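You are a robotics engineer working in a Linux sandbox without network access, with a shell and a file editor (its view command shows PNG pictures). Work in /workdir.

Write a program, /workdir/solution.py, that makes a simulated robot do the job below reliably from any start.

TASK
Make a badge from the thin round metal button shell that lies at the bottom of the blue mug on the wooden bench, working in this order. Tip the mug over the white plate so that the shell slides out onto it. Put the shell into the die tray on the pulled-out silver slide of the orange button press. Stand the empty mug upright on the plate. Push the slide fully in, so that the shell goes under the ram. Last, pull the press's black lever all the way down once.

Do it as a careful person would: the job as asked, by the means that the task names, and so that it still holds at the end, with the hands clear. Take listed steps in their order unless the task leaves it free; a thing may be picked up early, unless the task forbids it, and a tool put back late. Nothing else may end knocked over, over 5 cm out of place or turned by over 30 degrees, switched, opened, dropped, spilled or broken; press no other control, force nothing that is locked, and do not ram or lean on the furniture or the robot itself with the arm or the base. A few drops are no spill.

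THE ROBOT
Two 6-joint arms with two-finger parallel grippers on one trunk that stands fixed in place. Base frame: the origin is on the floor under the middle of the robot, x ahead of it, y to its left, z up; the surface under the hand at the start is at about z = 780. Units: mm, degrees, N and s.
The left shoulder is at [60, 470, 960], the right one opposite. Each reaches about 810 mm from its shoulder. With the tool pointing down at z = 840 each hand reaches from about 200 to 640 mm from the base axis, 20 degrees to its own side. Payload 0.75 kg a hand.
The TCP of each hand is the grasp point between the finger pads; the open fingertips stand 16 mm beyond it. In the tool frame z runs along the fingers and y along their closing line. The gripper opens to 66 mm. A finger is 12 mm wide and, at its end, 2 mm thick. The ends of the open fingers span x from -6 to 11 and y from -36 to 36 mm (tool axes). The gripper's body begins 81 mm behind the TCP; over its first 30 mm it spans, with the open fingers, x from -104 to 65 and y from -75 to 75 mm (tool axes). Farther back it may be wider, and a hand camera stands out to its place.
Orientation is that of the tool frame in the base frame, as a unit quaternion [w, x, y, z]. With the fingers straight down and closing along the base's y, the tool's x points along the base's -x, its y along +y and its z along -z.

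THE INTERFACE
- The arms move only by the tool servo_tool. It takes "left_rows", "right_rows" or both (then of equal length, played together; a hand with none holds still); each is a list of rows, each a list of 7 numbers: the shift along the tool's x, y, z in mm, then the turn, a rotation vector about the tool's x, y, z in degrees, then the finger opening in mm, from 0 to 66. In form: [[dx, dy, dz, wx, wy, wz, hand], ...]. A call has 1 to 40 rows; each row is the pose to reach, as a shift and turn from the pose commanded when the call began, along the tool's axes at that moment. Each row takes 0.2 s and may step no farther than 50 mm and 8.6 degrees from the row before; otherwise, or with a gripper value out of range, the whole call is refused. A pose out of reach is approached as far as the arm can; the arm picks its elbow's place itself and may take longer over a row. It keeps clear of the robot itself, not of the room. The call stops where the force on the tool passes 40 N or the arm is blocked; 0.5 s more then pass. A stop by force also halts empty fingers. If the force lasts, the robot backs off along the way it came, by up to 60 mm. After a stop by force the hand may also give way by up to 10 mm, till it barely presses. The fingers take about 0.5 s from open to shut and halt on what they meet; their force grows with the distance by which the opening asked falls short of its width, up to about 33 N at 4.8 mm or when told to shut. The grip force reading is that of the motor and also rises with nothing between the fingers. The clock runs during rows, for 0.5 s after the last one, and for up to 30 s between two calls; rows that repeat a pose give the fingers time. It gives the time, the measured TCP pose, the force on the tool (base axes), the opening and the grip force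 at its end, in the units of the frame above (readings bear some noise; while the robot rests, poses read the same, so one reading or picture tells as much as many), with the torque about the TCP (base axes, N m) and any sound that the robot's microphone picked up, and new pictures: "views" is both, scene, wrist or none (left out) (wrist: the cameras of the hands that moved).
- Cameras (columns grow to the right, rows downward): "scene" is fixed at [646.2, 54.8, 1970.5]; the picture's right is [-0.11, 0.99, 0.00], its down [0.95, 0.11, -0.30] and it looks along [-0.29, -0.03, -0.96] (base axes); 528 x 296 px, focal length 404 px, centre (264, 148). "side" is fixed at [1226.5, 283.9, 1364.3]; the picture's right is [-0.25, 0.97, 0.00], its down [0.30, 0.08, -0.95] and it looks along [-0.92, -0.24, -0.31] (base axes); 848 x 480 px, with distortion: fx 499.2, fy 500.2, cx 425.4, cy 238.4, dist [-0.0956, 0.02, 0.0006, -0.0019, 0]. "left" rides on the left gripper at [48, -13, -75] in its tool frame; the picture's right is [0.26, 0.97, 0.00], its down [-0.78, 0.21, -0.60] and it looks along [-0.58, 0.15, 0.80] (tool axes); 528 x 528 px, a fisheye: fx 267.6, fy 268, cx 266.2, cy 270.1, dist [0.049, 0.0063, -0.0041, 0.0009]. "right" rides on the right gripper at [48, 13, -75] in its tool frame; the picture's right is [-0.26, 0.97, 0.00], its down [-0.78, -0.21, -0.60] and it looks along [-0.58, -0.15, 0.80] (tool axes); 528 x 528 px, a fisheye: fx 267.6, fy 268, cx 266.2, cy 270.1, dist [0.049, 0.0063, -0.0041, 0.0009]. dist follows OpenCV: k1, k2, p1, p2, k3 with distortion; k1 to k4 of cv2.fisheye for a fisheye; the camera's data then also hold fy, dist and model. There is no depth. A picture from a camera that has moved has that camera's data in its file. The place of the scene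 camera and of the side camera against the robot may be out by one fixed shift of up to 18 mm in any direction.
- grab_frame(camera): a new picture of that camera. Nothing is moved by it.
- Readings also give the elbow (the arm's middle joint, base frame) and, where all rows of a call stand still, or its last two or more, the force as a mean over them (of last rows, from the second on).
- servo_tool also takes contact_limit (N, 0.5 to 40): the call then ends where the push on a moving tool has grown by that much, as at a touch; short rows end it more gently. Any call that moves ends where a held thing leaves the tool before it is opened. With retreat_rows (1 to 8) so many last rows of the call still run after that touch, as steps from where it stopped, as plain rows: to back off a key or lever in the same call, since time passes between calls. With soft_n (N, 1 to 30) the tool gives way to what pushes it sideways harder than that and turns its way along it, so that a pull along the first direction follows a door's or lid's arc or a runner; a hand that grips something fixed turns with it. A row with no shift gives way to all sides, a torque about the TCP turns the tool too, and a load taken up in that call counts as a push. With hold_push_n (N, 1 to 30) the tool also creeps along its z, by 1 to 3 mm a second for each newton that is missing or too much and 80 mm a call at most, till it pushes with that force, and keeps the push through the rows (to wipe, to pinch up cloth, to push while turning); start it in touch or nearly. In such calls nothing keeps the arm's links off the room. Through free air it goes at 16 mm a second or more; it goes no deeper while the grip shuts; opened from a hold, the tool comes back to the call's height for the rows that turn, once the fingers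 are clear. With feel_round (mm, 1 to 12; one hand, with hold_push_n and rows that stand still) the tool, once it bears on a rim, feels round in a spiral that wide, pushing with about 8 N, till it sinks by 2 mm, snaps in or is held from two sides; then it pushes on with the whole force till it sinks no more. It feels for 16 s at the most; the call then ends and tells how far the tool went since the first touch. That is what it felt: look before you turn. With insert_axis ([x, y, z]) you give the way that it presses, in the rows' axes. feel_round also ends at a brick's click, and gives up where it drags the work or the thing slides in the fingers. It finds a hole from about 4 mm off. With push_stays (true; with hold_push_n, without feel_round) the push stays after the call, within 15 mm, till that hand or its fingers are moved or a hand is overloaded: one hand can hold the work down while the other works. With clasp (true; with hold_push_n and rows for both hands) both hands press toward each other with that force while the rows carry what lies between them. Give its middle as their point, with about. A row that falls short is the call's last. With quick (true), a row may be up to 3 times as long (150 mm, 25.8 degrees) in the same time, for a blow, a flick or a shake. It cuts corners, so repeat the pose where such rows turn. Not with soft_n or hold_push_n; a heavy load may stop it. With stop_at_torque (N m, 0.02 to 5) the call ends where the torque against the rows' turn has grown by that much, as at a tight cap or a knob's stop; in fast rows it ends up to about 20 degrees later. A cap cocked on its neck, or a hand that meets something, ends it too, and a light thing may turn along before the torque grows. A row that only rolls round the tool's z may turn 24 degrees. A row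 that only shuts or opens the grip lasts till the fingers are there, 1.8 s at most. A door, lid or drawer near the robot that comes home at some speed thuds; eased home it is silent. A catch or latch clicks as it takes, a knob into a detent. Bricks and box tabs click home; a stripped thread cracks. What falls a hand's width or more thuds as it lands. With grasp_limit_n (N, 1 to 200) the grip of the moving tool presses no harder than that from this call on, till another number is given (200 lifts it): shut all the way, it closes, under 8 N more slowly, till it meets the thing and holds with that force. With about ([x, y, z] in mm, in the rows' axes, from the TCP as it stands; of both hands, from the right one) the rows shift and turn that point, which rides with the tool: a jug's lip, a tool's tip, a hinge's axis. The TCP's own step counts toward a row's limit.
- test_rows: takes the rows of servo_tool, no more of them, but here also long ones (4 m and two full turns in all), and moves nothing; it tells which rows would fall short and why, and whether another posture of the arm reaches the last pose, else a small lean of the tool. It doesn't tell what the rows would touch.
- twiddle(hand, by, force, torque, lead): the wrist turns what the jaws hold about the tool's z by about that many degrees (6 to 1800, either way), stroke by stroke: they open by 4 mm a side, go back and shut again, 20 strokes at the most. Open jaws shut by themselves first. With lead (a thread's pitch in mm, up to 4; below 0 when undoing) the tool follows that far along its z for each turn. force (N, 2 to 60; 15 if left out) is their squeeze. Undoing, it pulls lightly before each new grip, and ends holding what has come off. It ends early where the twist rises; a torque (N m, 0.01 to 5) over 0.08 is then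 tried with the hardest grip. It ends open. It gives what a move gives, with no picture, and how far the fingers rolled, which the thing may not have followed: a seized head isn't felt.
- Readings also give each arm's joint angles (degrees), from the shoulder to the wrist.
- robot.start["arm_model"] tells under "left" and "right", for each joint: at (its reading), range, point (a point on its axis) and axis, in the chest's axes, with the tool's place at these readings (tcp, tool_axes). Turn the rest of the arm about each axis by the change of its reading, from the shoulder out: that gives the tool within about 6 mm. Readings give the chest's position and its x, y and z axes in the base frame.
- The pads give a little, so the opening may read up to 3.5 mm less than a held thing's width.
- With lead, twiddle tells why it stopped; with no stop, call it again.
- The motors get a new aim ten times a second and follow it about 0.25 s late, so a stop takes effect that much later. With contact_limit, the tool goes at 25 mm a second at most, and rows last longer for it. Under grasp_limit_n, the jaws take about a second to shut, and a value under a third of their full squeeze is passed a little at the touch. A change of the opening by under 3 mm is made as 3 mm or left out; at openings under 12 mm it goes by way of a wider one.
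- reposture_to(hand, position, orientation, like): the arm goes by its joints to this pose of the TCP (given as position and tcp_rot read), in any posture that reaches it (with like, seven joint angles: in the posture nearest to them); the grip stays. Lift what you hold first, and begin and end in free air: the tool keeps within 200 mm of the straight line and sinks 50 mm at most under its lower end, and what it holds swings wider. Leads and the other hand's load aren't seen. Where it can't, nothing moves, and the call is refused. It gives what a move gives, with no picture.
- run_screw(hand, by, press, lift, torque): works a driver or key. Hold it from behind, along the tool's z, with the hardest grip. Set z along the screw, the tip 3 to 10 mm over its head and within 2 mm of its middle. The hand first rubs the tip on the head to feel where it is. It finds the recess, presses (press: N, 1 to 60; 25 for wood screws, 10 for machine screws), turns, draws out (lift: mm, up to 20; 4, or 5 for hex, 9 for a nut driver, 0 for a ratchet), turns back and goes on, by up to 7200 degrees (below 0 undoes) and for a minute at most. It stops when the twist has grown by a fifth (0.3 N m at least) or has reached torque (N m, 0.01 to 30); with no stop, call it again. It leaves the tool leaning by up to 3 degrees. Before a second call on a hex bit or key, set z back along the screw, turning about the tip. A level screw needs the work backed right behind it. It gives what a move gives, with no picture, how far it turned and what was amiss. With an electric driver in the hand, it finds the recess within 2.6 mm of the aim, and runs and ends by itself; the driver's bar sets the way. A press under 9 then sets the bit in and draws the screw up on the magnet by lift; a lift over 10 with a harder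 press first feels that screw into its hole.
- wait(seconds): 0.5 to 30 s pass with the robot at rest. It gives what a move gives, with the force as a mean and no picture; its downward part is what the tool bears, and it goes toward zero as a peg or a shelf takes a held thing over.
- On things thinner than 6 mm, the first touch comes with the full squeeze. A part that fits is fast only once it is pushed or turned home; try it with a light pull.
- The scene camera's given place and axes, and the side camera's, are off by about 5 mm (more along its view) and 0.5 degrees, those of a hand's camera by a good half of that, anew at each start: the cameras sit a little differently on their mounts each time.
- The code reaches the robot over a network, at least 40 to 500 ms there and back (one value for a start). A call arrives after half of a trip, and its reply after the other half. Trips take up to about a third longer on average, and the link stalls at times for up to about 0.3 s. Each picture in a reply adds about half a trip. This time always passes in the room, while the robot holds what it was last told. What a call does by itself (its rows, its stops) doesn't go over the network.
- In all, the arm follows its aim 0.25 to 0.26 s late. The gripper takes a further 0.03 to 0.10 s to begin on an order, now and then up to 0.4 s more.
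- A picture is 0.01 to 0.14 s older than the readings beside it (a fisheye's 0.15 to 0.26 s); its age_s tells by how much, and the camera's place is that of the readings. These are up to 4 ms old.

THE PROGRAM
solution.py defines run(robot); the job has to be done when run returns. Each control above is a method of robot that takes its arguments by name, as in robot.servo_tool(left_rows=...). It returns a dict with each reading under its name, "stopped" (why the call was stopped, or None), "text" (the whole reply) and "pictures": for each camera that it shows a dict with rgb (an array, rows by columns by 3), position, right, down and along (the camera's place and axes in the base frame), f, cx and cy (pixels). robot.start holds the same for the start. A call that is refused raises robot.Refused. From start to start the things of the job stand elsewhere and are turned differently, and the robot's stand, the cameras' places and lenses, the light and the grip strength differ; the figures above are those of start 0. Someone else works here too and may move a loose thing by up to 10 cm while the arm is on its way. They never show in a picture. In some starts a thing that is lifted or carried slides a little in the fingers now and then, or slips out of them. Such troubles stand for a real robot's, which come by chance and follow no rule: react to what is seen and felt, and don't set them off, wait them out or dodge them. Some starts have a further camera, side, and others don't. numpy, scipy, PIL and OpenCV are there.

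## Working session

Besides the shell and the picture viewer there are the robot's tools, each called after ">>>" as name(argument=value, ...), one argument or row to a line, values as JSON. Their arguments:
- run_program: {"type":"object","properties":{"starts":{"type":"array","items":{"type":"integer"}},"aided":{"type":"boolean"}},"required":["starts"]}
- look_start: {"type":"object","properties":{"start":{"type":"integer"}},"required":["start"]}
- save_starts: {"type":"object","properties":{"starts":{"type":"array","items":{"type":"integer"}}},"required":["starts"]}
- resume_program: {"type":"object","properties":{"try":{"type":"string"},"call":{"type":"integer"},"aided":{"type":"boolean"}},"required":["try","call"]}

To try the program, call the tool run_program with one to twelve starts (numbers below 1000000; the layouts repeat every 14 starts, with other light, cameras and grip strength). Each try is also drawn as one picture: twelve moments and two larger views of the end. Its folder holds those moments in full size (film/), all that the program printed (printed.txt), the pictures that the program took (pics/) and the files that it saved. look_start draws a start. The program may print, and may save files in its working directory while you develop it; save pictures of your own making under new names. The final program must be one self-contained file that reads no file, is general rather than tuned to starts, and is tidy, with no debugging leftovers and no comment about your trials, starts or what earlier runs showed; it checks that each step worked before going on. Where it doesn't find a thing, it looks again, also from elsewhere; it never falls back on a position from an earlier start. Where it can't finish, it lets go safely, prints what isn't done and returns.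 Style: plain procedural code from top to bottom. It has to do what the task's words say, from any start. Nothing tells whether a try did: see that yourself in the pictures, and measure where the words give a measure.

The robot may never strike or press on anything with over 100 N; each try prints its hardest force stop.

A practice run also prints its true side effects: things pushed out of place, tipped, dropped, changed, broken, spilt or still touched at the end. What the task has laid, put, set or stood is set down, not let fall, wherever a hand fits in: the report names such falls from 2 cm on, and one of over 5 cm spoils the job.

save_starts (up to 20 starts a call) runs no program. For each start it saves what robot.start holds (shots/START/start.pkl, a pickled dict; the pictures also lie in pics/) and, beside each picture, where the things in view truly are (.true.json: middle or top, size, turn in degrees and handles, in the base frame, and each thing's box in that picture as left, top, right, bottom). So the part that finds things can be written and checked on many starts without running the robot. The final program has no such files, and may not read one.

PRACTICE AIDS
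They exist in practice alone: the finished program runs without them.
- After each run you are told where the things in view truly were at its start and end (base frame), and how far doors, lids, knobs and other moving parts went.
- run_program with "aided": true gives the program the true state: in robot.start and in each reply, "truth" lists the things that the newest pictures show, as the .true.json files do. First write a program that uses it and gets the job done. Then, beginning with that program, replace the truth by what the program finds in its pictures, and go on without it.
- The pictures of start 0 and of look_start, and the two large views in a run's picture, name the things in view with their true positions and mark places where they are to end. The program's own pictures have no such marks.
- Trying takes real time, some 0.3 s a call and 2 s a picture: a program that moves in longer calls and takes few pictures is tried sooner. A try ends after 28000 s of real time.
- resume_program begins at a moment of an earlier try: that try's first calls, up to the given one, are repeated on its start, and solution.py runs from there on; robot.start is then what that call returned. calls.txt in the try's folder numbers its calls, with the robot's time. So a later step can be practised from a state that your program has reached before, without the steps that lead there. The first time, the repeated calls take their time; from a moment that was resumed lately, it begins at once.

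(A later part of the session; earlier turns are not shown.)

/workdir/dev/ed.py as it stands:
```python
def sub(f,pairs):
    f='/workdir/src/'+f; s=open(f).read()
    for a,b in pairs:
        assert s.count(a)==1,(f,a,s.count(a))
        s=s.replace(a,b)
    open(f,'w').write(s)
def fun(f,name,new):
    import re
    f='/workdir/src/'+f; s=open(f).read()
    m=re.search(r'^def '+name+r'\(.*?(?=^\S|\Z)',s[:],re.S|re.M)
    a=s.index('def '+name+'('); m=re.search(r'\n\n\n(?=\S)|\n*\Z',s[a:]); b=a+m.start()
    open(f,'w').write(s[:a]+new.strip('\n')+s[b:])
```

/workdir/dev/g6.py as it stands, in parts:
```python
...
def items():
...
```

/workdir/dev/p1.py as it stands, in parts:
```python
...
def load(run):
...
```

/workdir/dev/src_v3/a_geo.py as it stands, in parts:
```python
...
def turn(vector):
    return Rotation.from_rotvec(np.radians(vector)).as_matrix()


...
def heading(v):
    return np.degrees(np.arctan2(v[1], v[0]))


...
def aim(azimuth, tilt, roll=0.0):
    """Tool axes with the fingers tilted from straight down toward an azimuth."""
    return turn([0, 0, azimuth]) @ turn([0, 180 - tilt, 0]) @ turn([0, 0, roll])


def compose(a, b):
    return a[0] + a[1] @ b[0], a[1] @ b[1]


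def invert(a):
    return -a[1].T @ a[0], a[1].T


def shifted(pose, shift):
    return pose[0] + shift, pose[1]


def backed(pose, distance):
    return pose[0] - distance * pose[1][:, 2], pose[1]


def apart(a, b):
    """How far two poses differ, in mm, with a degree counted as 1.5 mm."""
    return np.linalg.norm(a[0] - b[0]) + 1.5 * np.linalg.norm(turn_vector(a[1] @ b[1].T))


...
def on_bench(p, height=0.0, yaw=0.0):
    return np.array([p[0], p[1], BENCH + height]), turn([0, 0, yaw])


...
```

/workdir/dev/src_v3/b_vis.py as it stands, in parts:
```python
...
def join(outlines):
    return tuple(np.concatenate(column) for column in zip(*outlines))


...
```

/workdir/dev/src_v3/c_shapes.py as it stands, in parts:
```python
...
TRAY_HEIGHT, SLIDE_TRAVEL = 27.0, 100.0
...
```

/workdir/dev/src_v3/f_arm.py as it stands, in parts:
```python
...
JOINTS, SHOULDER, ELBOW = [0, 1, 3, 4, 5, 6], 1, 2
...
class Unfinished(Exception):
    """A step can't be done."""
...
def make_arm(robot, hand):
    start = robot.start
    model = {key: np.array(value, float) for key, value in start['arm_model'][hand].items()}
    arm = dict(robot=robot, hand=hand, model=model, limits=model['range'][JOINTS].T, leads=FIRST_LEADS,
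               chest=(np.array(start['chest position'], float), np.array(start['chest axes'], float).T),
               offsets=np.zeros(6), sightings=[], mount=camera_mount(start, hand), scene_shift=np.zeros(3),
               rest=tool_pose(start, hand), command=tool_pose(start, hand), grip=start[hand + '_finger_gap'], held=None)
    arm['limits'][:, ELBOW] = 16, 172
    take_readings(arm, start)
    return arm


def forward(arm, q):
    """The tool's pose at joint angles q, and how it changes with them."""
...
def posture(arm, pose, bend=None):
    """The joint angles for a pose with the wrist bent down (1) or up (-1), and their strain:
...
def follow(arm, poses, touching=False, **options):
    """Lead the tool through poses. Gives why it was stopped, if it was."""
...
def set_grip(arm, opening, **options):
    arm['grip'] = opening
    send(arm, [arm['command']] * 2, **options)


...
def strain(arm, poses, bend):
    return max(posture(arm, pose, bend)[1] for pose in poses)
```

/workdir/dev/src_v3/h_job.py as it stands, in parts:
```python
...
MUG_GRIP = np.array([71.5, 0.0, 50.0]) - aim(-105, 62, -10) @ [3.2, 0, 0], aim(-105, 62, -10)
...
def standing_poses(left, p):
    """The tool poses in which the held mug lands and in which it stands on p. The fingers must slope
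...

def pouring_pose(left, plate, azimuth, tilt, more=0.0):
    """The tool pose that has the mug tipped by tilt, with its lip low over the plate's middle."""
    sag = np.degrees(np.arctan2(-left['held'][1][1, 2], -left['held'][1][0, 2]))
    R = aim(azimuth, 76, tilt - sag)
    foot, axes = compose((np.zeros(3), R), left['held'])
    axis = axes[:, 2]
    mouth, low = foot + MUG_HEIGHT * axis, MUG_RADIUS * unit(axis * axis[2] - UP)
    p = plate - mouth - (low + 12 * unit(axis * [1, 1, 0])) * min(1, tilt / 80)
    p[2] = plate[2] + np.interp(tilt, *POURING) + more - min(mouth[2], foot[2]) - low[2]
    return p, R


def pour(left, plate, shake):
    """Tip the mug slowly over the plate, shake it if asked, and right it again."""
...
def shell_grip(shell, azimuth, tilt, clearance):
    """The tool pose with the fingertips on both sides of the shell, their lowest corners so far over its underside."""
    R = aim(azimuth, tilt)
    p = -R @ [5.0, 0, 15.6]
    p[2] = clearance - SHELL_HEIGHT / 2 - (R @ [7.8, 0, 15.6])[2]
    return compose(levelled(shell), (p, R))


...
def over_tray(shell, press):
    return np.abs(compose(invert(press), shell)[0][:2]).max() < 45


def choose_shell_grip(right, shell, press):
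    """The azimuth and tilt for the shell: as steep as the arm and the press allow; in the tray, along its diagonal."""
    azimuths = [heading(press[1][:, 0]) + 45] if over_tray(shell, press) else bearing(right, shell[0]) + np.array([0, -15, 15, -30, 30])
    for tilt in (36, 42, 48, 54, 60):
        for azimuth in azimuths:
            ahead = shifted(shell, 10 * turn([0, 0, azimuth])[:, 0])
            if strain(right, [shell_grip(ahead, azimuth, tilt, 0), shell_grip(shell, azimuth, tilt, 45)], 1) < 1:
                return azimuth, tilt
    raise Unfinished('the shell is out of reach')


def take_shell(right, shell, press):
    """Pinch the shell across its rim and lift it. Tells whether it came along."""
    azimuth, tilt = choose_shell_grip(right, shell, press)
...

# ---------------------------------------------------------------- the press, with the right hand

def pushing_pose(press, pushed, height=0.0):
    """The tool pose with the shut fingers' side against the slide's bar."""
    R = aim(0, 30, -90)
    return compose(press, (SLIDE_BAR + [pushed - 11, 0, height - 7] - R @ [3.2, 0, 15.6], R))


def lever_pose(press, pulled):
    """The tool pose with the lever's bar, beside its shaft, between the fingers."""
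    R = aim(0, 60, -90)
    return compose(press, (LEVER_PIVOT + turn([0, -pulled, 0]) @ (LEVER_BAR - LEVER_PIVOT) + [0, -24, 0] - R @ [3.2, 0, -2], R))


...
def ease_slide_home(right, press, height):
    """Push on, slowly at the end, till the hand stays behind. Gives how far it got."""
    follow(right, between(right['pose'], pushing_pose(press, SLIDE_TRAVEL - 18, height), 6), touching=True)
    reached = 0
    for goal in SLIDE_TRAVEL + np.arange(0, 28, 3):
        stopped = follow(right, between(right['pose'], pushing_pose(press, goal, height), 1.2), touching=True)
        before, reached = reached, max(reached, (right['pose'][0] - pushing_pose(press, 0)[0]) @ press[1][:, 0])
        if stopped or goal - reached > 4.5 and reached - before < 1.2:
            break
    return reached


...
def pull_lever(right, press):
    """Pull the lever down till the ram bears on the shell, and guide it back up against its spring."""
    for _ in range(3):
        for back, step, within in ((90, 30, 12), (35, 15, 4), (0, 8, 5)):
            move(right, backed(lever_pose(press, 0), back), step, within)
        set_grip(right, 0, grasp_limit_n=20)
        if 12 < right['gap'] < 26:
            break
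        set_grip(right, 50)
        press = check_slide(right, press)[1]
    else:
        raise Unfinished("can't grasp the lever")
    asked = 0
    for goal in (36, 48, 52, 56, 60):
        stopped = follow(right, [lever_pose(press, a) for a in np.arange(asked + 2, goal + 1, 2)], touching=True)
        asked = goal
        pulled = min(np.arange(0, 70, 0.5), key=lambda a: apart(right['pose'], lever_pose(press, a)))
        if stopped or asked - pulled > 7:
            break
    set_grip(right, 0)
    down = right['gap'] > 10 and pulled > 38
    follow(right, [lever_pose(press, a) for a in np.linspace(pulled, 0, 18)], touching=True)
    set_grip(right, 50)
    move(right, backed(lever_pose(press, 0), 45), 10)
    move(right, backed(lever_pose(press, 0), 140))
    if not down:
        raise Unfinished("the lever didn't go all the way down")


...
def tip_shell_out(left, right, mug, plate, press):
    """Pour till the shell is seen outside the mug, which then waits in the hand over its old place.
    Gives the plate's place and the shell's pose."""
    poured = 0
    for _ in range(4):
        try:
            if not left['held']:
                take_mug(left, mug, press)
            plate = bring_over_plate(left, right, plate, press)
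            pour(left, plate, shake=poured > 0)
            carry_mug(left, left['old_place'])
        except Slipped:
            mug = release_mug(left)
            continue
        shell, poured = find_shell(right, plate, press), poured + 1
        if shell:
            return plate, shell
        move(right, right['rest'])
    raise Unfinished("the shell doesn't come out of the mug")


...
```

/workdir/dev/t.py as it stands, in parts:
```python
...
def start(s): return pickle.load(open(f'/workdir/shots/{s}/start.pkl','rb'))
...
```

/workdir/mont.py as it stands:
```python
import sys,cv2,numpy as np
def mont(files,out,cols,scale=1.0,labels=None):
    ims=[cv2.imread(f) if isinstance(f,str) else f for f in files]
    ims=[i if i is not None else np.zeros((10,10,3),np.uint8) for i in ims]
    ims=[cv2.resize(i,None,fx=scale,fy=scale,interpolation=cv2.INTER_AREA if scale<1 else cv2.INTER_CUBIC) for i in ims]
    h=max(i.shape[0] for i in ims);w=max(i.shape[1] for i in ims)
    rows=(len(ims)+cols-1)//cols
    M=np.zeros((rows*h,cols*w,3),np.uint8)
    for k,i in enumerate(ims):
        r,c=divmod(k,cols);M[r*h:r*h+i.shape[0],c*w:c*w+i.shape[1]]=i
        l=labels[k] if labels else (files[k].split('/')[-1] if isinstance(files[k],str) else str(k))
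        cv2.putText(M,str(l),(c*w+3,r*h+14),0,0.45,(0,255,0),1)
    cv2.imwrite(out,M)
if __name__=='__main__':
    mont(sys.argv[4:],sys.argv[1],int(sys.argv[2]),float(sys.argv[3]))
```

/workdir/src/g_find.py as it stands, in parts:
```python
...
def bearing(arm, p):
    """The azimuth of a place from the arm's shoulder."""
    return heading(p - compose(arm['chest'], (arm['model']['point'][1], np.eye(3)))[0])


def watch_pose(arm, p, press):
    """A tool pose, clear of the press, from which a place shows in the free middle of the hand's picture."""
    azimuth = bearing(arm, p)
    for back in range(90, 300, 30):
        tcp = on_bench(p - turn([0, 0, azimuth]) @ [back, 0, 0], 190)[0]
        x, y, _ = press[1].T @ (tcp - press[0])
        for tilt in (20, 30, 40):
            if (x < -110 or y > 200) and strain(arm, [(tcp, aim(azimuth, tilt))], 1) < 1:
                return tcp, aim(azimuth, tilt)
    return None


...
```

```bash
cd /workdir; python dev/stats.py 022; cat > dev/p3.py <<'E'
import sys,glob,pickle,numpy as np
# mug posture while pouring, margins
for f in sorted(glob.glob(f'/workdir/runs/{sys.argv[1]}_*/log2.pkl')):
    L=pickle.load(open(f,'rb'))
    g=[r['left_finger_gap'] for w,r,c in L[1:] if c.get('hand')=='left' and c['held']]
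    ff=[r['left_finger_force'] for w,r,c in L[1:] if c.get('hand')=='left' and c['held']]
    F=max(np.linalg.norm(r['left_contact_force']) for w,r,c in L[1:] if c.get('hand')=='left')
    gr=[r['right_finger_gap'] for w,r,c in L[1:] if c.get('hand')=='right' and c['held']]
    off=[c['offsets'] for w,r,c in L[1:] if c.get('hand')=='left'][-1]; offr=[c['offsets'] for w,r,c in L[1:] if c.get('hand')=='right'][-1]
    print(f.split('/')[-2][9:],'gap',g[0],min(g),'grip',ff[3],'maxF %.0f'%F,'shell',min(gr),off.round(1),offr.round(1))
E
python dev/p3.py 022; python dev/p3.py 018
```

```text
50007 n111 t199 up-23>-19 ['[2.6 1.8 2.6] tilt 0.8']  
50008 n115 t213 up-25>-8 ['[0.6 0.1 3. ] tilt 1.0']  
50009 n123 t220 up-23>-19 ['[3.6 1.7 2.7] tilt 1.3']  
50010 n111 t236 up-23>-4 ['[1.1 0.8 3.1] tilt 1.0']  
50011 n120 t209 up-21>-11 ['[1.4 2.4 3.1] tilt 0.8']  
50012 n113 t206 up-22>-11 ['[0.1 0.1 4.1] tilt 1.0']  
50013 n118 t224 up-25>-15 ['[2.9 1.8 2.3] tilt 0.7']  
50014 n120 t209 up-21>-17 ['[2.4 2.2 2. ] tilt 0.5']  
50015 n116 t235 up-21>-16 ['[2.2 0.6 3. ] tilt 0.5'] ['91:press0.59'] 
50016 n123 t215 up-26>-15 ['[1.4 0.3 3.2] tilt 0.6']  
50017 n117 t218 up-25>-16 ['[2.7 1.6 3.2] tilt 0.8']  
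50018 n119 t215 up-22>-12 ['[1.6 2.2 3.8] tilt 1.2']  
50007 gap 8.8 8.5 grip 33.1 maxF 21 shell 54.1 [-0.6 -0.4  0.4  1.7 -1.6  0.7] [-0.5 -0.1 -0.   1.3 -0.1 -4. ]
50008 gap 8.6 7.8 grip 21.4 maxF 21 shell 54.3 [ 0.1 -0.   0.6 -0.2 -1.  -0.6] [-1.1 -0.  -0.1  2.9 -0.   0.6]
50009 gap 9.2 8.4 grip 26.7 maxF 22 shell 54.3 [ 0.   0.6 -0.6 -0.1  1.6 -1.9] [-0.4 -0.5  0.8  1.1 -1.1 -2.7]
50010 gap 9.1 7.3 grip 27.2 maxF 22 shell 54.1 [-1.   0.4 -0.4  2.7  1.  -0.9] [ 0.7 -0.1  0.3 -2.  -0.6  0.3]
50011 gap 8.6 7.6 grip 24.9 maxF 24 shell 54.5 [-0.6 -0.1  0.4  1.7 -0.8 -1.5] [-0.1  0.3 -0.4  0.2  1.1 -1.4]
50012 gap 8.6 7.9 grip 23.3 maxF 20 shell 54.2 [ 1.8  0.4 -0.  -4.6  0.6  2.4] [ 1.  -0.   0.2 -2.6 -0.7  3.2]
50013 gap 9.5 8.4 grip 29.0 maxF 23 shell 54.3 [ 1.   0.1  0.3 -2.7 -0.2  2.4] [ 1.8  0.2  0.1 -4.5  1.   1.6]
50014 gap 8.6 8.4 grip 32.8 maxF 25 shell 54.0 [-1.5 -0.2  0.6  4.  -1.1  1.3] [ 0.2 -0.5  0.9 -0.5 -2.5 -2.7]
50015 gap 8.7 8.1 grip 33.1 maxF 22 shell 54.5 [-2.9 -0.6  0.9  7.8 -1.8  1.7] [ 0.3 -0.2  0.3 -0.7 -0.7  2.6]
50016 gap 9.1 8.0 grip 33.0 maxF 25 shell 54.2 [ 0.1  0.3 -0.3 -0.2  0.7  6.1] [ 0.2 -0.1 -0.  -0.6 -0.3  7.3]
50017 gap 9.1 8.3 grip 33.1 maxF 19 shell 54.3 [-0.7 -0.5  0.8  1.8 -2.1 -1.3] [ 0.8  0.3 -0.2 -1.9  1.2 -4.4]
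50018 gap 8.6 7.6 grip 33.3 maxF 30 shell 54.4 [-0.1  0.8 -1.   0.2  2.4 -0.7] [ 0.2  0.2 -0.2 -0.6  2.   4.3]
40001 gap 9.1 8.4 grip 33.3 maxF 24 shell 54.2 [-0.6 -0.2  0.4  1.7 -0.7 -1.8] [-0.1  0.2 -0.4  0.4  1.  -1.3]
40002 gap 9.1 7.4 grip 25.9 maxF 21 shell 54.2 [ 1.8  0.5 -0.3 -4.6  0.9  2.5] [ 0.9 -0.   0.1 -2.4 -0.6  2.9]
40003 gap 8.9 8.7 grip 32.8 maxF 22 shell 54.3 [ 1.   0.   0.2 -2.6 -0.1  2.3] [ 1.8  0.1  0.1 -4.5  1.   1.5]
40004 gap 8.8 7.8 grip 22.7 maxF 24 shell 0.0 [-1.5 -0.2  0.7  3.9 -1.4  1.3] [ 0.4 -0.8  1.2 -1.  -2.8 -2. ]
40005 gap 9.2 7.6 grip 33.0 maxF 21 shell 54.5 [-3.  -0.6  0.7  7.9 -1.4  1.9] [ 0.3 -0.2  0.4 -0.7 -0.9  2.7]
40006 gap 8.7 8.3 grip 33.1 maxF 21 shell 54.1 [ 0.1  0.2 -0.2 -0.2  0.8  6. ] [ 0.2 -0.2  0.2 -0.5 -0.4  7.3]
40007 gap 9.5 7.8 grip 25.7 maxF 22 shell 54.3 [-0.7 -0.5  0.7  1.9 -1.8 -1.3] [ 0.8  0.3 -0.3 -1.9  1.1 -4.3]
40008 gap 9.0 7.5 grip 32.7 maxF 26 shell 54.0 [-0.   0.8 -1.   0.1  2.4 -0.6] [ 0.3  0.3 -0.3 -0.6  2.   4.3]
40009 gap 8.9 7.8 grip 24.3 maxF 22 shell 54.0 [ 0.3  0.5 -0.3 -0.7  1.  -1.4] [-1.   0.2 -0.2  2.5  1.8  0.6]
40010 gap 9.0 9.0 grip 32.8 maxF 26 shell 54.2 [-1.5 -0.3  0.4  3.9 -0.9  0.2] [-1.9 -0.1  0.   4.9  0.9 -2. ]
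40011 gap 9.2 7.4 grip 30.1 maxF 20 shell 54.0 [-0.6 -0.5  0.6  1.5 -1.9  0.7] [-0.5 -0.1 -0.1  1.4 -0.1 -3.7]
40012 gap 8.7 8.0 grip 24.2 maxF 22 shell 54.4 [-0.1 -0.1  0.3  0.1 -0.3 -0.4] [-1.  -0.3  0.4  2.7 -0.3  0.8]
```

```bash
cd /workdir && cat > dev/k1.py <<'E'
exec(open('/workdir/dev/t.py').read())
class R: pass
r=R(); r.start=start(0)
rng=np.random.default_rng(0)
A={h:make_arm(r,h) for h in('left','right')}
def go(arm,pose,bend):
    q,s=posture(arm,pose,bend); arm['q']=q; arm['pose']=forward(arm,q)[0]; return q,s
for mx in (420,470,520,570,620):
  for my in (180,230,280):
    worst={}
    def note(k,v,elbow=None):
        a=worst.get(k,(0,180)); worst[k]=(max(a[0],v),min(a[1],elbow if elbow is not None else 180))
    for trial in range(4):
        L,Rr=dict(A['left']),dict(A['right'])
        for a in (L,Rr):
            s=rng.uniform(-7,7); w=rng.uniform(-2.5,2.5); a['offsets']=np.array([-.37*s,.3*w,-.4*w,s,w,rng.uniform(-7,7)])
        plate=np.array([mx+(-62,-14)[trial%2],my+(-262,-205)[trial//2],786.])
        press=on_bench([mx+80,my-480],TRAY_HEIGHT); mug=on_bench([mx,my],0,90)
        w=watch_pose(Rr,press[0],press); note('wpress',0 if w else 99)
        if w: go(Rr,w,1)
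        for p in (compose(press,(np.array([-40.,-40,85]),aim(45,36))),compose(press,(np.array([0,0,20.]),aim(45,36)))):
            q,s=go(Rr,p,1); note('tray',s,q[2])
        w=watch_pose(L,mug[0],press); note('wmug',0 if w else 99); go(L,w,1)
        over=compose(mug,MUG_GRIP); over=on_bench(backed(over,60)[0],190)[0],aim(heading(over[1][:,2]),80)
        for p in (over,backed(compose(mug,MUG_GRIP),60),compose(mug,MUG_GRIP)):
            q,s=go(L,p,-1); note('grip',s,q[2])
        for swing in (3,20):
            L['held']=compose((np.zeros(3),turn([0,swing,0])),invert(MUG_GRIP))
            for p in standing_poses(L,plate):
                q,s=go(L,p,-1); note('stand',s,q[2])
            az=bearing(L,plate)+np.array([0,-10,10,-20,20,-30,30])
            az=min(az,key=lambda a:strain(L,[pouring_pose(L,plate,a,t) for t in (0,60,105,150)],-1)//1)
            q0=L['q']
            for t in range(0,151,15):
                q,s=go(L,pouring_pose(L,plate,az,t),-1); note('pour',s,q[2])
            L['q']=q0
        w=watch_pose(Rr,plate,press); note('wplate',0 if w else 99)
        if w: note('wplate',0,go(Rr,w,1)[0][2])
        for d in ([0,0],[30,30],[-40,30],[-40,-30],[30,-30]):
            shell=on_bench(plate+[*d,0],9.5)
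            try:
                az,t=choose_shell_grip(Rr,shell,press); note('shell',t-36,posture(Rr,shell_grip(shell,az,t,0),1)[0][2])
            except Unfinished: note('shell',99)
        for x,h in ((-50,70),(-10,0),(50,0),(100,0),(110,0),(-30,150)):
            q,s=go(Rr,pushing_pose(press,x,h),1); note('push',s,q[2])
        for p in (backed(lever_pose(press,0),90),lever_pose(press,0),lever_pose(press,20),lever_pose(press,44),lever_pose(press,54),lever_pose(press,0),backed(lever_pose(press,0),140)):
            q,s=go(Rr,p,1); note('lever',s,q[2])
    print(mx,my,' '.join(f'{k} {v[0]:.0f}/{v[1]:.0f}' for k,v in worst.items()))
E
python dev/k1.py
```

```text
420 180 wpress 0/180 tray 0/116 wmug 0/180 grip 0/140 stand 0/92 pour 0/82 wplate 0/95 shell 0/85 push 0/107 lever 0/102
420 230 wpress 0/180 tray 0/113 wmug 0/180 grip 0/147 stand 0/103 pour 0/95 wplate 0/84 shell 0/72 push 0/100 lever 0/96
420 280 wpress 0/180 tray 3/108 wmug 0/180 grip 2/151 stand 0/114 pour 0/105 wplate 0/71 shell 0/54 push 0/93 lever 0/89
470 180 wpress 0/180 tray 0/104 wmug 0/180 grip 0/132 stand 0/83 pour 2/73 wplate 0/86 shell 0/75 push 0/94 lever 0/91
470 230 wpress 0/180 tray 0/101 wmug 0/180 grip 0/138 stand 0/95 pour 0/86 wplate 0/75 shell 0/59 push 0/88 lever 0/85
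470 280 wpress 0/180 tray 0/96 wmug 0/180 grip 0/142 stand 0/106 pour 0/97 wplate 0/60 shell 12/53 push 0/80 lever 0/78
520 180 wpress 0/180 tray 0/91 wmug 0/180 grip 0/123 stand 0/73 pour 0/49 wplate 0/76 shell 0/61 push 0/80 lever 0/78
520 230 wpress 0/180 tray 0/87 wmug 0/180 grip 0/128 stand 0/86 pour 0/76 wplate 0/63 shell 6/52 push 0/73 lever 0/72
520 280 wpress 0/180 tray 0/82 wmug 0/180 grip 0/131 stand 0/97 pour 0/88 wplate 0/44 shell 99/54 push 0/64 lever 0/64
570 180 wpress 0/180 tray 0/75 wmug 0/180 grip 0/113 stand 0/60 pour 9/20 wplate 0/63 shell 6/52 push 0/62 lever 0/62
570 230 wpress 0/180 tray 0/71 wmug 0/180 grip 0/117 stand 0/74 pour 0/52 wplate 0/46 shell 99/49 push 0/53 lever 0/55
570 280 wpress 0/180 tray 0/65 wmug 0/180 grip 0/121 stand 0/86 pour 0/76 wplate 0/44 shell 99/48 push 0/40 lever 0/43
620 180 wpress 0/180 tray 0/54 wmug 0/180 grip 0/101 stand 5/40 pour 56/16 wplate 0/44 shell 99/50 push 4/33 lever 1/37
620 230 wpress 0/180 tray 0/48 wmug 0/180 grip 0/106 stand 0/60 pour 7/21 wplate 0/46 shell 99/53 push 51/16 lever 8/17
620 280 wpress 0/180 tray 1/39 wmug 0/180 grip 0/109 stand 0/73 pour 2/50 wplate 0/46 shell 99/51 push 636/16 lever 57/16
```

```bash
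cd /workdir && cat > dev/k2.py <<'E'
exec(open('/workdir/dev/t.py').read())
import re
for f in sorted(glob.glob('runs/018*/trace.txt')+glob.glob('runs/022*/trace.txt')):
    T=open(f).read()
    num=lambda s:np.array([float(x) for x in s.split()])
    pl=[num(m) for m in re.findall(r'fit plate \S+ \S+ \[(.*?)\]',T)][2]
    sh=[num(m) for m in re.findall(r'fit shell \S+ \S+ \[(.*?)\]',T)][2]
    ql=min(num(m)[2] for m in re.findall(r'l \S*pour\S* .*q\[(.*?)\]',T))
    qr=[num(m) for m in re.findall(r'r take_shell/lower .*q\[(.*?)\]',T)][0]
    print(f[5:19],pl[:2].round(),'shell-plate',(sh-pl)[:2].round(),'elbow L',ql,'R',qr)
class R: pass
r=R(); r.start=start(0); Rr=make_arm(r,'right')
press=on_bench([600,-250],TRAY_HEIGHT)
w=watch_pose(Rr,np.array([480,0,786.]),press); Rr['q']=posture(Rr,w,1)[0]
for d in range(560,790,10):
    shell=on_bench(np.array([60,-470])+d*np.array([np.cos(.87),np.sin(.87)]),9.5)
    try: az,t=choose_shell_grip(Rr,shell,press); print(d,round(az),t,posture(Rr,shell_grip(shell,az,t,0),1)[0].round())
    except Unfinished: print(d,'out',[ (t,posture(Rr,shell_grip(shell,50,t,0),1)[0][[2,4]].round(),round(posture(Rr,shell_grip(shell,50,t,0),1)[1])) for t in (48,54,60)])
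E
python dev/k2.py
```

```text
018_start40001 [471.  -1.] shell-plate [-38.   6.] elbow L 89.0 R [52. 42. 85.  2. 19. -2.]
018_start40002 [459.  38.] shell-plate [-12. -33.] elbow L 99.0 R [51. 43. 83.  1. 19. -2.]
018_start40003 [431.  -9.] shell-plate [-22.  20.] elbow L 95.0 R [54. 40. 88.  3. 17. -3.]
018_start40004 [436. -30.] shell-plate [-33. -14.] elbow L 89.0 R [ 55.  33. 100. -39.  16.  54.]
018_start40005 [507.  70.] shell-plate [-29. -27.] elbow L 95.0 R [51. 52. 64.  1. 29. -1.]
018_start40006 [418. -66.] shell-plate [-35.  17.] elbow L 83.0 R [ 57.  32. 104. -47.  15.  61.]
018_start40007 [429.  -0.] shell-plate [-23. -10.] elbow L 95.0 R [53. 37. 94.  1. 14. -1.]
018_start40008 [535.  -8.] shell-plate [-14. -12.] elbow L 73.0 R [44. 49. 71.  1. 25. -1.]
018_start40009 [483.   9.] shell-plate [-34.  18.] elbow L 89.0 R [52. 46. 75.  1. 23. -1.]
018_start40010 [538.  32.] shell-plate [-22.  14.] elbow L 82.0 R [48. 55. 61.  2. 23. -1.]
018_start40011 [446.  58.] shell-plate [-28. -28.] elbow L 104.0 R [54. 44. 81.  2. 20. -2.]
018_start40012 [425.  11.] shell-plate [-13. -20.] elbow L 96.0 R [52. 38. 92.  2. 15. -2.]
022_start50007 [444.  60.] shell-plate [-31.   9.] elbow L 106.0 R [56. 49. 71.  2. 25. -2.]
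022_start50008 [423.  10.] shell-plate [-18. -17.] elbow L 100.0 R [53. 38. 93.  2. 14. -2.]
022_start50009 [480.   9.] shell-plate [-25.   3.] elbow L 89.0 R [51. 45. 77.  1. 22. -1.]
022_start50010 [457. -64.] shell-plate [-20.  -8.] elbow L 75.0 R [ 50.  34. 100. -40.  16.  55.]
022_start50011 [475.   7.] shell-plate [-26.  -9.] elbow L 89.0 R [50. 43. 83.  2. 19. -2.]
022_start50012 [457.  32.] shell-plate [-16. -22.] elbow L 99.0 R [51. 43. 82.  0. 19. -1.]
022_start50013 [431. -13.] shell-plate [-27. -18.] elbow L 93.0 R [ 56.  35.  98. -39.  16.  53.]
022_start50014 [439. -32.] shell-plate [-23.   8.] elbow L 89.0 R [51. 36. 95.  5. 14. -5.]
022_start50015 [509.  70.] shell-plate [-38. -11.] elbow L 96.0 R [52. 54. 60. -1. 31.  1.]
022_start50016 [421. -67.] shell-plate [-33. -10.] elbow L 82.0 R [ 55.  29. 109. -56.  14.  71.]
022_start50017 [428.   3.] shell-plate [-34.  -6.] elbow L 98.0 R [54. 37. 94.  4. 13. -4.]
022_start50018 [532.  -2.] shell-plate [ -8. -12.] elbow L 73.0 R [44. 50. 69.  0. 26. -1.]
560 35 36 [ 54.  36.  97. -42.  17.  56.]
570 35 36 [ 54.  37.  94. -39.  18.  53.]
580 35 36 [ 54.  38.  92. -36.  19.  50.]
590 50 36 [50. 39. 90.  0. 15. -0.]
600 50 36 [50. 41. 87.  0. 16. -0.]
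610 50 36 [50. 42. 84.  0. 18. -0.]
620 50 36 [50. 44. 81.  0. 19. -0.]
630 50 36 [50. 45. 77.  0. 21. -0.]
640 50 36 [50. 47. 74.  0. 23. -0.]
650 50 36 [50. 49. 70.  0. 25. -0.]
660 50 36 [50. 51. 66.  0. 27. -0.]
670 50 36 [50. 53. 62.  0. 29. -0.]
680 50 36 [50. 55. 57.  0. 31. -0.]
690 50 36 [50. 58. 52.  0. 34. -0.]
700 50 42 [50. 57. 56.  0. 24. -0.]
710 50 42 [50. 60. 51.  0. 27. -0.]
720 50 48 [50. 60. 54.  0. 18. -0.]
730 out [(48, array([49., 21.]), 1), (54, array([56.,  9.]), 7), (60, array([61.,  1.]), 15)]
740 out [(48, array([42., 24.]), 4), (54, array([51., 12.]), 4), (60, array([56.,  1.]), 15)]
750 out [(48, array([34., 28.]), 8), (54, array([45., 15.]), 4), (60, array([51.,  4.]), 12)]
760 out [(48, array([25., 33.]), 68), (54, array([37., 19.]), 8), (60, array([45.,  7.]), 9)]
770 out [(48, array([16., 38.]), 122), (54, array([29., 23.]), 61), (60, array([38., 11.]), 24)]
780 out [(48, array([16., 56.]), 96), (54, array([30., 23.]), 139), (60, array([31., 14.]), 71)]
```

```bash
cd /workdir && python - <<'E'
exec(open('dev/ed.py').read())
sub('f_arm.py',[("    arm['limits'][:, ELBOW] = 16, 172\n","    arm['limits'][:, ELBOW] = 16, 172\n    arm['shoulder'] = arm['chest'][0] + arm['chest'][1] @ model['point'][SHOULDER]\n")])
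sub('g_find.py',[("heading(p - compose(arm['chest'], (arm['model']['point'][1], np.eye(3)))[0])","heading(p - arm['shoulder'])"),
("""            if (x < -110 or y > 200) and strain(arm, [(tcp, aim(azimuth, tilt))], 1) < 1:
""","""            q, short = posture(arm, (tcp, aim(azimuth, tilt)), 1)
            if (x < -110 or y > 200) and short < 1 and q[ELBOW] > 55:
""")])
fun('h_job.py','choose_shell_grip','''
def choose_shell_grip(right, shell, press):
    """The azimuth and tilt for the shell: as steep as the arm and the press allow; in the tray, along its diagonal."""
    def effort(grip):
        ahead = shifted(shell, 10 * turn([0, 0, grip[0]])[:, 0])
        return strain(right, [shell_grip(ahead, *grip, 0), shell_grip(shell, *grip, 45)], 1) // 1

    azimuths = [heading(press[1][:, 0]) + 45] if over_tray(shell, press) else bearing(right, shell[0]) + np.array([0, -15, 15, -30, 30])
    grip = min(((azimuth, tilt) for tilt in (36, 42, 48, 54, 60) for azimuth in azimuths), key=effort)
    if effort(grip) > 6:
        raise Unfinished('the shell is out of reach')
    return grip
''')
sub('h_job.py',[
('''def pouring_pose(left, plate, azimuth, tilt, more=0.0):
    """The tool pose that has the mug tipped by tilt, with its lip low over the plate's middle."""
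''','''def pouring_place(left, right, plate):
    """The plate's middle, or a place beside it if one of the arms has to stretch for that."""
    too_far = [np.clip(np.linalg.norm((plate - arm['shoulder'])[:2]) - reach, 0, 30) for arm, reach in ((left, 660), (right, 695))]
    return plate + [0, too_far[0] - too_far[1], 0]


def pouring_pose(left, plate, azimuth, tilt, more=0.0):
    """The tool pose that has the mug tipped by tilt, with its lip low over a place on the plate."""
'''),
("pour(left, plate, shake=poured > 0)","pour(left, pouring_place(left, right, plate), shake=poured > 0)"),
])
s=open('dev/k1.py').read()
s=s.replace("az=bearing(L,plate)+","plate0=plate; plate=pouring_place(L,Rr,plate0); az=bearing(L,plate)+").replace("L['q']=q0","L['q']=q0; aimed=plate; plate=plate0").replace("for d in ([0,0],[30,30],[-40,30],[-40,-30],[30,-30]):","for d in ([0,0],[-8,25],[-40,25],[-40,-35],[-8,-35]):").replace("on_bench(plate+[*d,0],9.5)","on_bench(aimed+[*d,0],9.5)").replace("(420,470,520,570,620)","(470,520,570)")
open('dev/k1.py','w').write(s)
E
python dev/k1.py
```

```text
470 180 wpress 0/180 tray 0/104 wmug 0/180 grip 0/132 stand 0/83 pour 0/78 wplate 0/86 shell 0/84 push 0/94 lever 0/91
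470 230 wpress 0/180 tray 0/101 wmug 0/180 grip 0/138 stand 0/95 pour 0/86 wplate 0/75 shell 0/71 push 0/88 lever 0/85
470 280 wpress 0/180 tray 0/96 wmug 0/180 grip 0/142 stand 0/106 pour 0/97 wplate 0/60 shell 0/52 push 0/80 lever 0/78
520 180 wpress 0/180 tray 0/91 wmug 0/180 grip 0/123 stand 0/73 pour 0/61 wplate 0/76 shell 0/71 push 0/80 lever 0/78
520 230 wpress 0/180 tray 0/87 wmug 0/180 grip 0/128 stand 0/86 pour 0/79 wplate 0/63 shell 0/57 push 0/73 lever 0/72
520 280 wpress 0/180 tray 0/82 wmug 0/180 grip 0/131 stand 0/97 pour 0/88 wplate 0/59 shell 6/48 push 0/64 lever 0/64
570 180 wpress 0/180 tray 0/75 wmug 0/180 grip 0/113 stand 0/60 pour 2/43 wplate 0/63 shell 6/54 push 0/62 lever 0/62
570 230 wpress 0/180 tray 0/71 wmug 0/180 grip 0/117 stand 0/74 pour 1/71 wplate 0/62 shell 12/50 push 0/53 lever 0/55
570 280 wpress 0/180 tray 0/65 wmug 0/180 grip 0/121 stand 0/86 pour 0/78 wplate 0/62 shell 18/50 push 0/40 lever 0/43
```

```bash
cd /workdir && python - <<'E'
exec(open('dev/ed.py').read())
sub('h_job.py',[
("        if stopped or goal - reached > 4.5 and reached - before < 1.2:","        if (stopped or goal - reached > 4.5) and reached - before < 1.2:"),
("""    asked = 0
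    for goal in (36, 48, 52, 56, 60):
        stopped = follow(right, [lever_pose(press, a) for a in np.arange(asked + 2, goal + 1, 2)], touching=True)
        asked = goal
        pulled = min(np.arange(0, 70, 0.5), key=lambda a: apart(right['pose'], lever_pose(press, a)))
        if stopped or asked - pulled > 7:
            break
    set_grip(right, 0)
    down = right['gap'] > 10 and pulled > 38
""","""    asked = pulled = 0
    for goal in (36, 48, 52, 56, 60):
        stopped = follow(right, [lever_pose(press, a) for a in np.arange(asked + 2, goal + 1, 2)], touching=True)
        before, pulled = pulled, min(np.arange(0, 70, 0.5), key=lambda a: apart(right['pose'], lever_pose(press, a)))
        asked = pulled if stopped else goal
        if goal - pulled > 7 and (pulled > LEVER_DOWN or pulled < before + 1):
            break
    set_grip(right, 0)
    down = right['gap'] > 10 and pulled > LEVER_DOWN
"""),
("""# ---------------------------------------------------------------- the press, with the right hand
""","""# ---------------------------------------------------------------- the press, with the right hand

LEVER_DOWN = 38

"""),
])
E
grep -h -B1 -A3 "r pull_lever \[" runs/022_start50018/trace.txt runs/022_start50016/trace.txt | grep pull_lever | sed -E 's/ +/ /g' | cut -c1-120; sed -n '/^def pull_lever/,/^def tip/p' src/h_job.py
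```

```text
111 t197 r pull_lever/set_grip [ 693 -270 1104] g18.6 F[-14 -6 0] q[ 24 30 57 -34 40 -50] 
112 t201 r pull_lever [ 632 -270 1015] err [ 2.1 -0.3 10.1] 1d g18.8 F[5 2 8] q[ 27 21 89 -66 26 -12] 
113 t203 r pull_lever [ 627 -270 979] err [ 2.3 -0.3 13.3] 2d g18.4 F[-3 -1 11] q[ 27 24 94 -82 25 5] 
114 t204 r pull_lever [ 629 -270 977] err [ 3.8 0.1 25.2] 3d g18.4 F[-6 -2 16] q[ 27 24 94 -87 25 10] 
115 t205 r pull_lever/set_grip [ 629 -270 977] g18.4 F[-6 0 16] q[ 27 24 94 -87 25 10] 
116 t210 r pull_lever [ 692 -270 1098] err [-0.2 0.3 -6. ] 1d g18.0 F[-22 -11 -4] q[ 24 30 58 -34 40 -50] 
117 t211 r pull_lever/set_grip [ 692 -270 1099] g50.0 F[-17 -7 -5] q[ 24 30 58 -34 40 -50] 
118 t213 r pull_lever/move [ 653 -271 1126] err [ 0.4 -1.2 -1. ] 0d g50.0 F[20 9 4] q[ 26 22 67 -36 40 -47] 
119 t215 r pull_lever/move [ 569 -270 1178] err [-1.5 -0.5 4.4] 1d g50.0 F[18 10 7] q[ 31 6 79 -41 46 -42] 
115 t197 r pull_lever/set_grip [ 598 -322 1106] g19.2 F[-13 -5 0] q[ 22 7 92 -43 29 -40] 
116 t202 r pull_lever [ 539 -322 1016] err [ 3.2 -0.9 10.7] 1d g18.9 F[5 1 6] q[ 26 3 116 -86 22 8] 
117 t204 r pull_lever [ 533 -322 978] err [ 2.5 -1. 12.8] 2d g18.5 F[-2 -1 10] q[ 27 6 121 -103 24 28] 
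118 t205 r pull_lever [ 535 -322 977] err [ 3.8 -0.9 24.6] 3d g18.2 F[-11 -4 17] q[ 27 7 121 -108 25 33] 
119 t206 r pull_lever/set_grip [ 535 -322 977] g18.2 F[-12 -5 17] q[ 27 7 121 -108 25 33] 
120 t211 r pull_lever [ 597 -322 1100] err [ 0.2 0.2 -4.5] 1d g18.5 F[-13 -6 -2] q[ 22 8 92 -42 30 -40] 
121 t212 r pull_lever/set_grip [ 597 -322 1101] g50.4 F[-8 -4 -4] q[ 22 8 91 -42 30 -40] 
122 t214 r pull_lever/move [ 559 -324 1127] err [ 1.5 -2.3 0.1] 1d g50.4 F[16 6 4] q[ 25 0 96 -43 34 -39] 
123 t215 r pull_lever/move [ 473 -322 1177] err [-1.9 -0.6 3.6] 1d g50.4 F[12 6 4] q[ 32 -15 103 -42 43 -40] 
def pull_lever(right, press):
    """Pull the lever down till the ram bears on the shell, and guide it back up against its spring."""
    for _ in range(3):
        for back, step, within in ((90, 30, 12), (35, 15, 4), (0, 8, 5)):
            move(right, backed(lever_pose(press, 0), back), step, within)
        set_grip(right, 0, grasp_limit_n=20)
        if 12 < right['gap'] < 26:
            break
        set_grip(right, 50)
        press = check_slide(right, press)[1]
    else:
        raise Unfinished("can't grasp the lever")
    asked = pulled = 0
    for goal in (36, 48, 52, 56, 60):
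        stopped = follow(right, [lever_pose(press, a) for a in np.arange(asked + 2, goal + 1, 2)], touching=True)
        before, pulled = pulled, min(np.arange(0, 70, 0.5), key=lambda a: apart(right['pose'], lever_pose(press, a)))
        asked = pulled if stopped else goal
        if goal - pulled > 7 and (pulled > LEVER_DOWN or pulled < before + 1):
            break
    set_grip(right, 0)
    down = right['gap'] > 10 and pulled > LEVER_DOWN
    follow(right, [lever_pose(press, a) for a in np.linspace(pulled, 0, 18)], touching=True)
    set_grip(right, 50)
    move(right, backed(lever_pose(press, 0), 45), 10)
    move(right, backed(lever_pose(press, 0), 140))
    if not down:
        raise Unfinished("the lever didn't go all the way down")


# ---------------------------------------------------------------- the job

def tip_shell_out(left, right, mug, plate, press):
```

```bash
cd /workdir && cat mk.sh && wc -l src/* && ls dev tries 2>/dev/null | head -80
```

```text
cd /workdir; if [ "$1" = final ]; then cat src/[a-y]_*.py > solution.py; else cat src/[a-z]_*.py $2 > solution.py || exit 1; fi; python -c "import ast;ast.parse(open('solution.py').read())"; wc -l solution.py
  105 src/a_geo.py
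   78 src/b_vis.py
   73 src/c_shapes.py
   89 src/d_fit.py
   34 src/e_eye.py
  232 src/f_arm.py
   97 src/g_find.py
  498 src/h_job.py
  105 src/z_dbg.py
 1311 total
dev:
a1.py
a2.py
a3.py
a4.py
a5.py
a6.py
a7.py
b1.py
b2.py
b3.pkl
b3.py
b4.py
base.py
c1.py
c2.py
c3.py
c4.py
c5.py
c6.py
c7.py
c8.py
c9.py
cam.py
claims
e1.py
e2.py
e3.py
e4.py
e5.py
ed.py
fit.py
g1.py
g10.py
g2.py
g3.pkl
g3.py
g4.py
g5.py
g6.py
g7.py
g8.py
g9.py
ik.py
k1.py
k2.py
m1.pkl
m1.py
m2.py
p1.py
p2.py
p3.py
press_set.pkl
s1.py
s2.py
s3.py
s4.py
s5.py
s6.py
sh.py
src_v1
src_v2
src_v3
stats.py
t.py
tools.py
tr.sh
tray_set.pkl
x1.py
x1a.py
x1b.py
x2.py
x3.py
x4.py
x5.py
```

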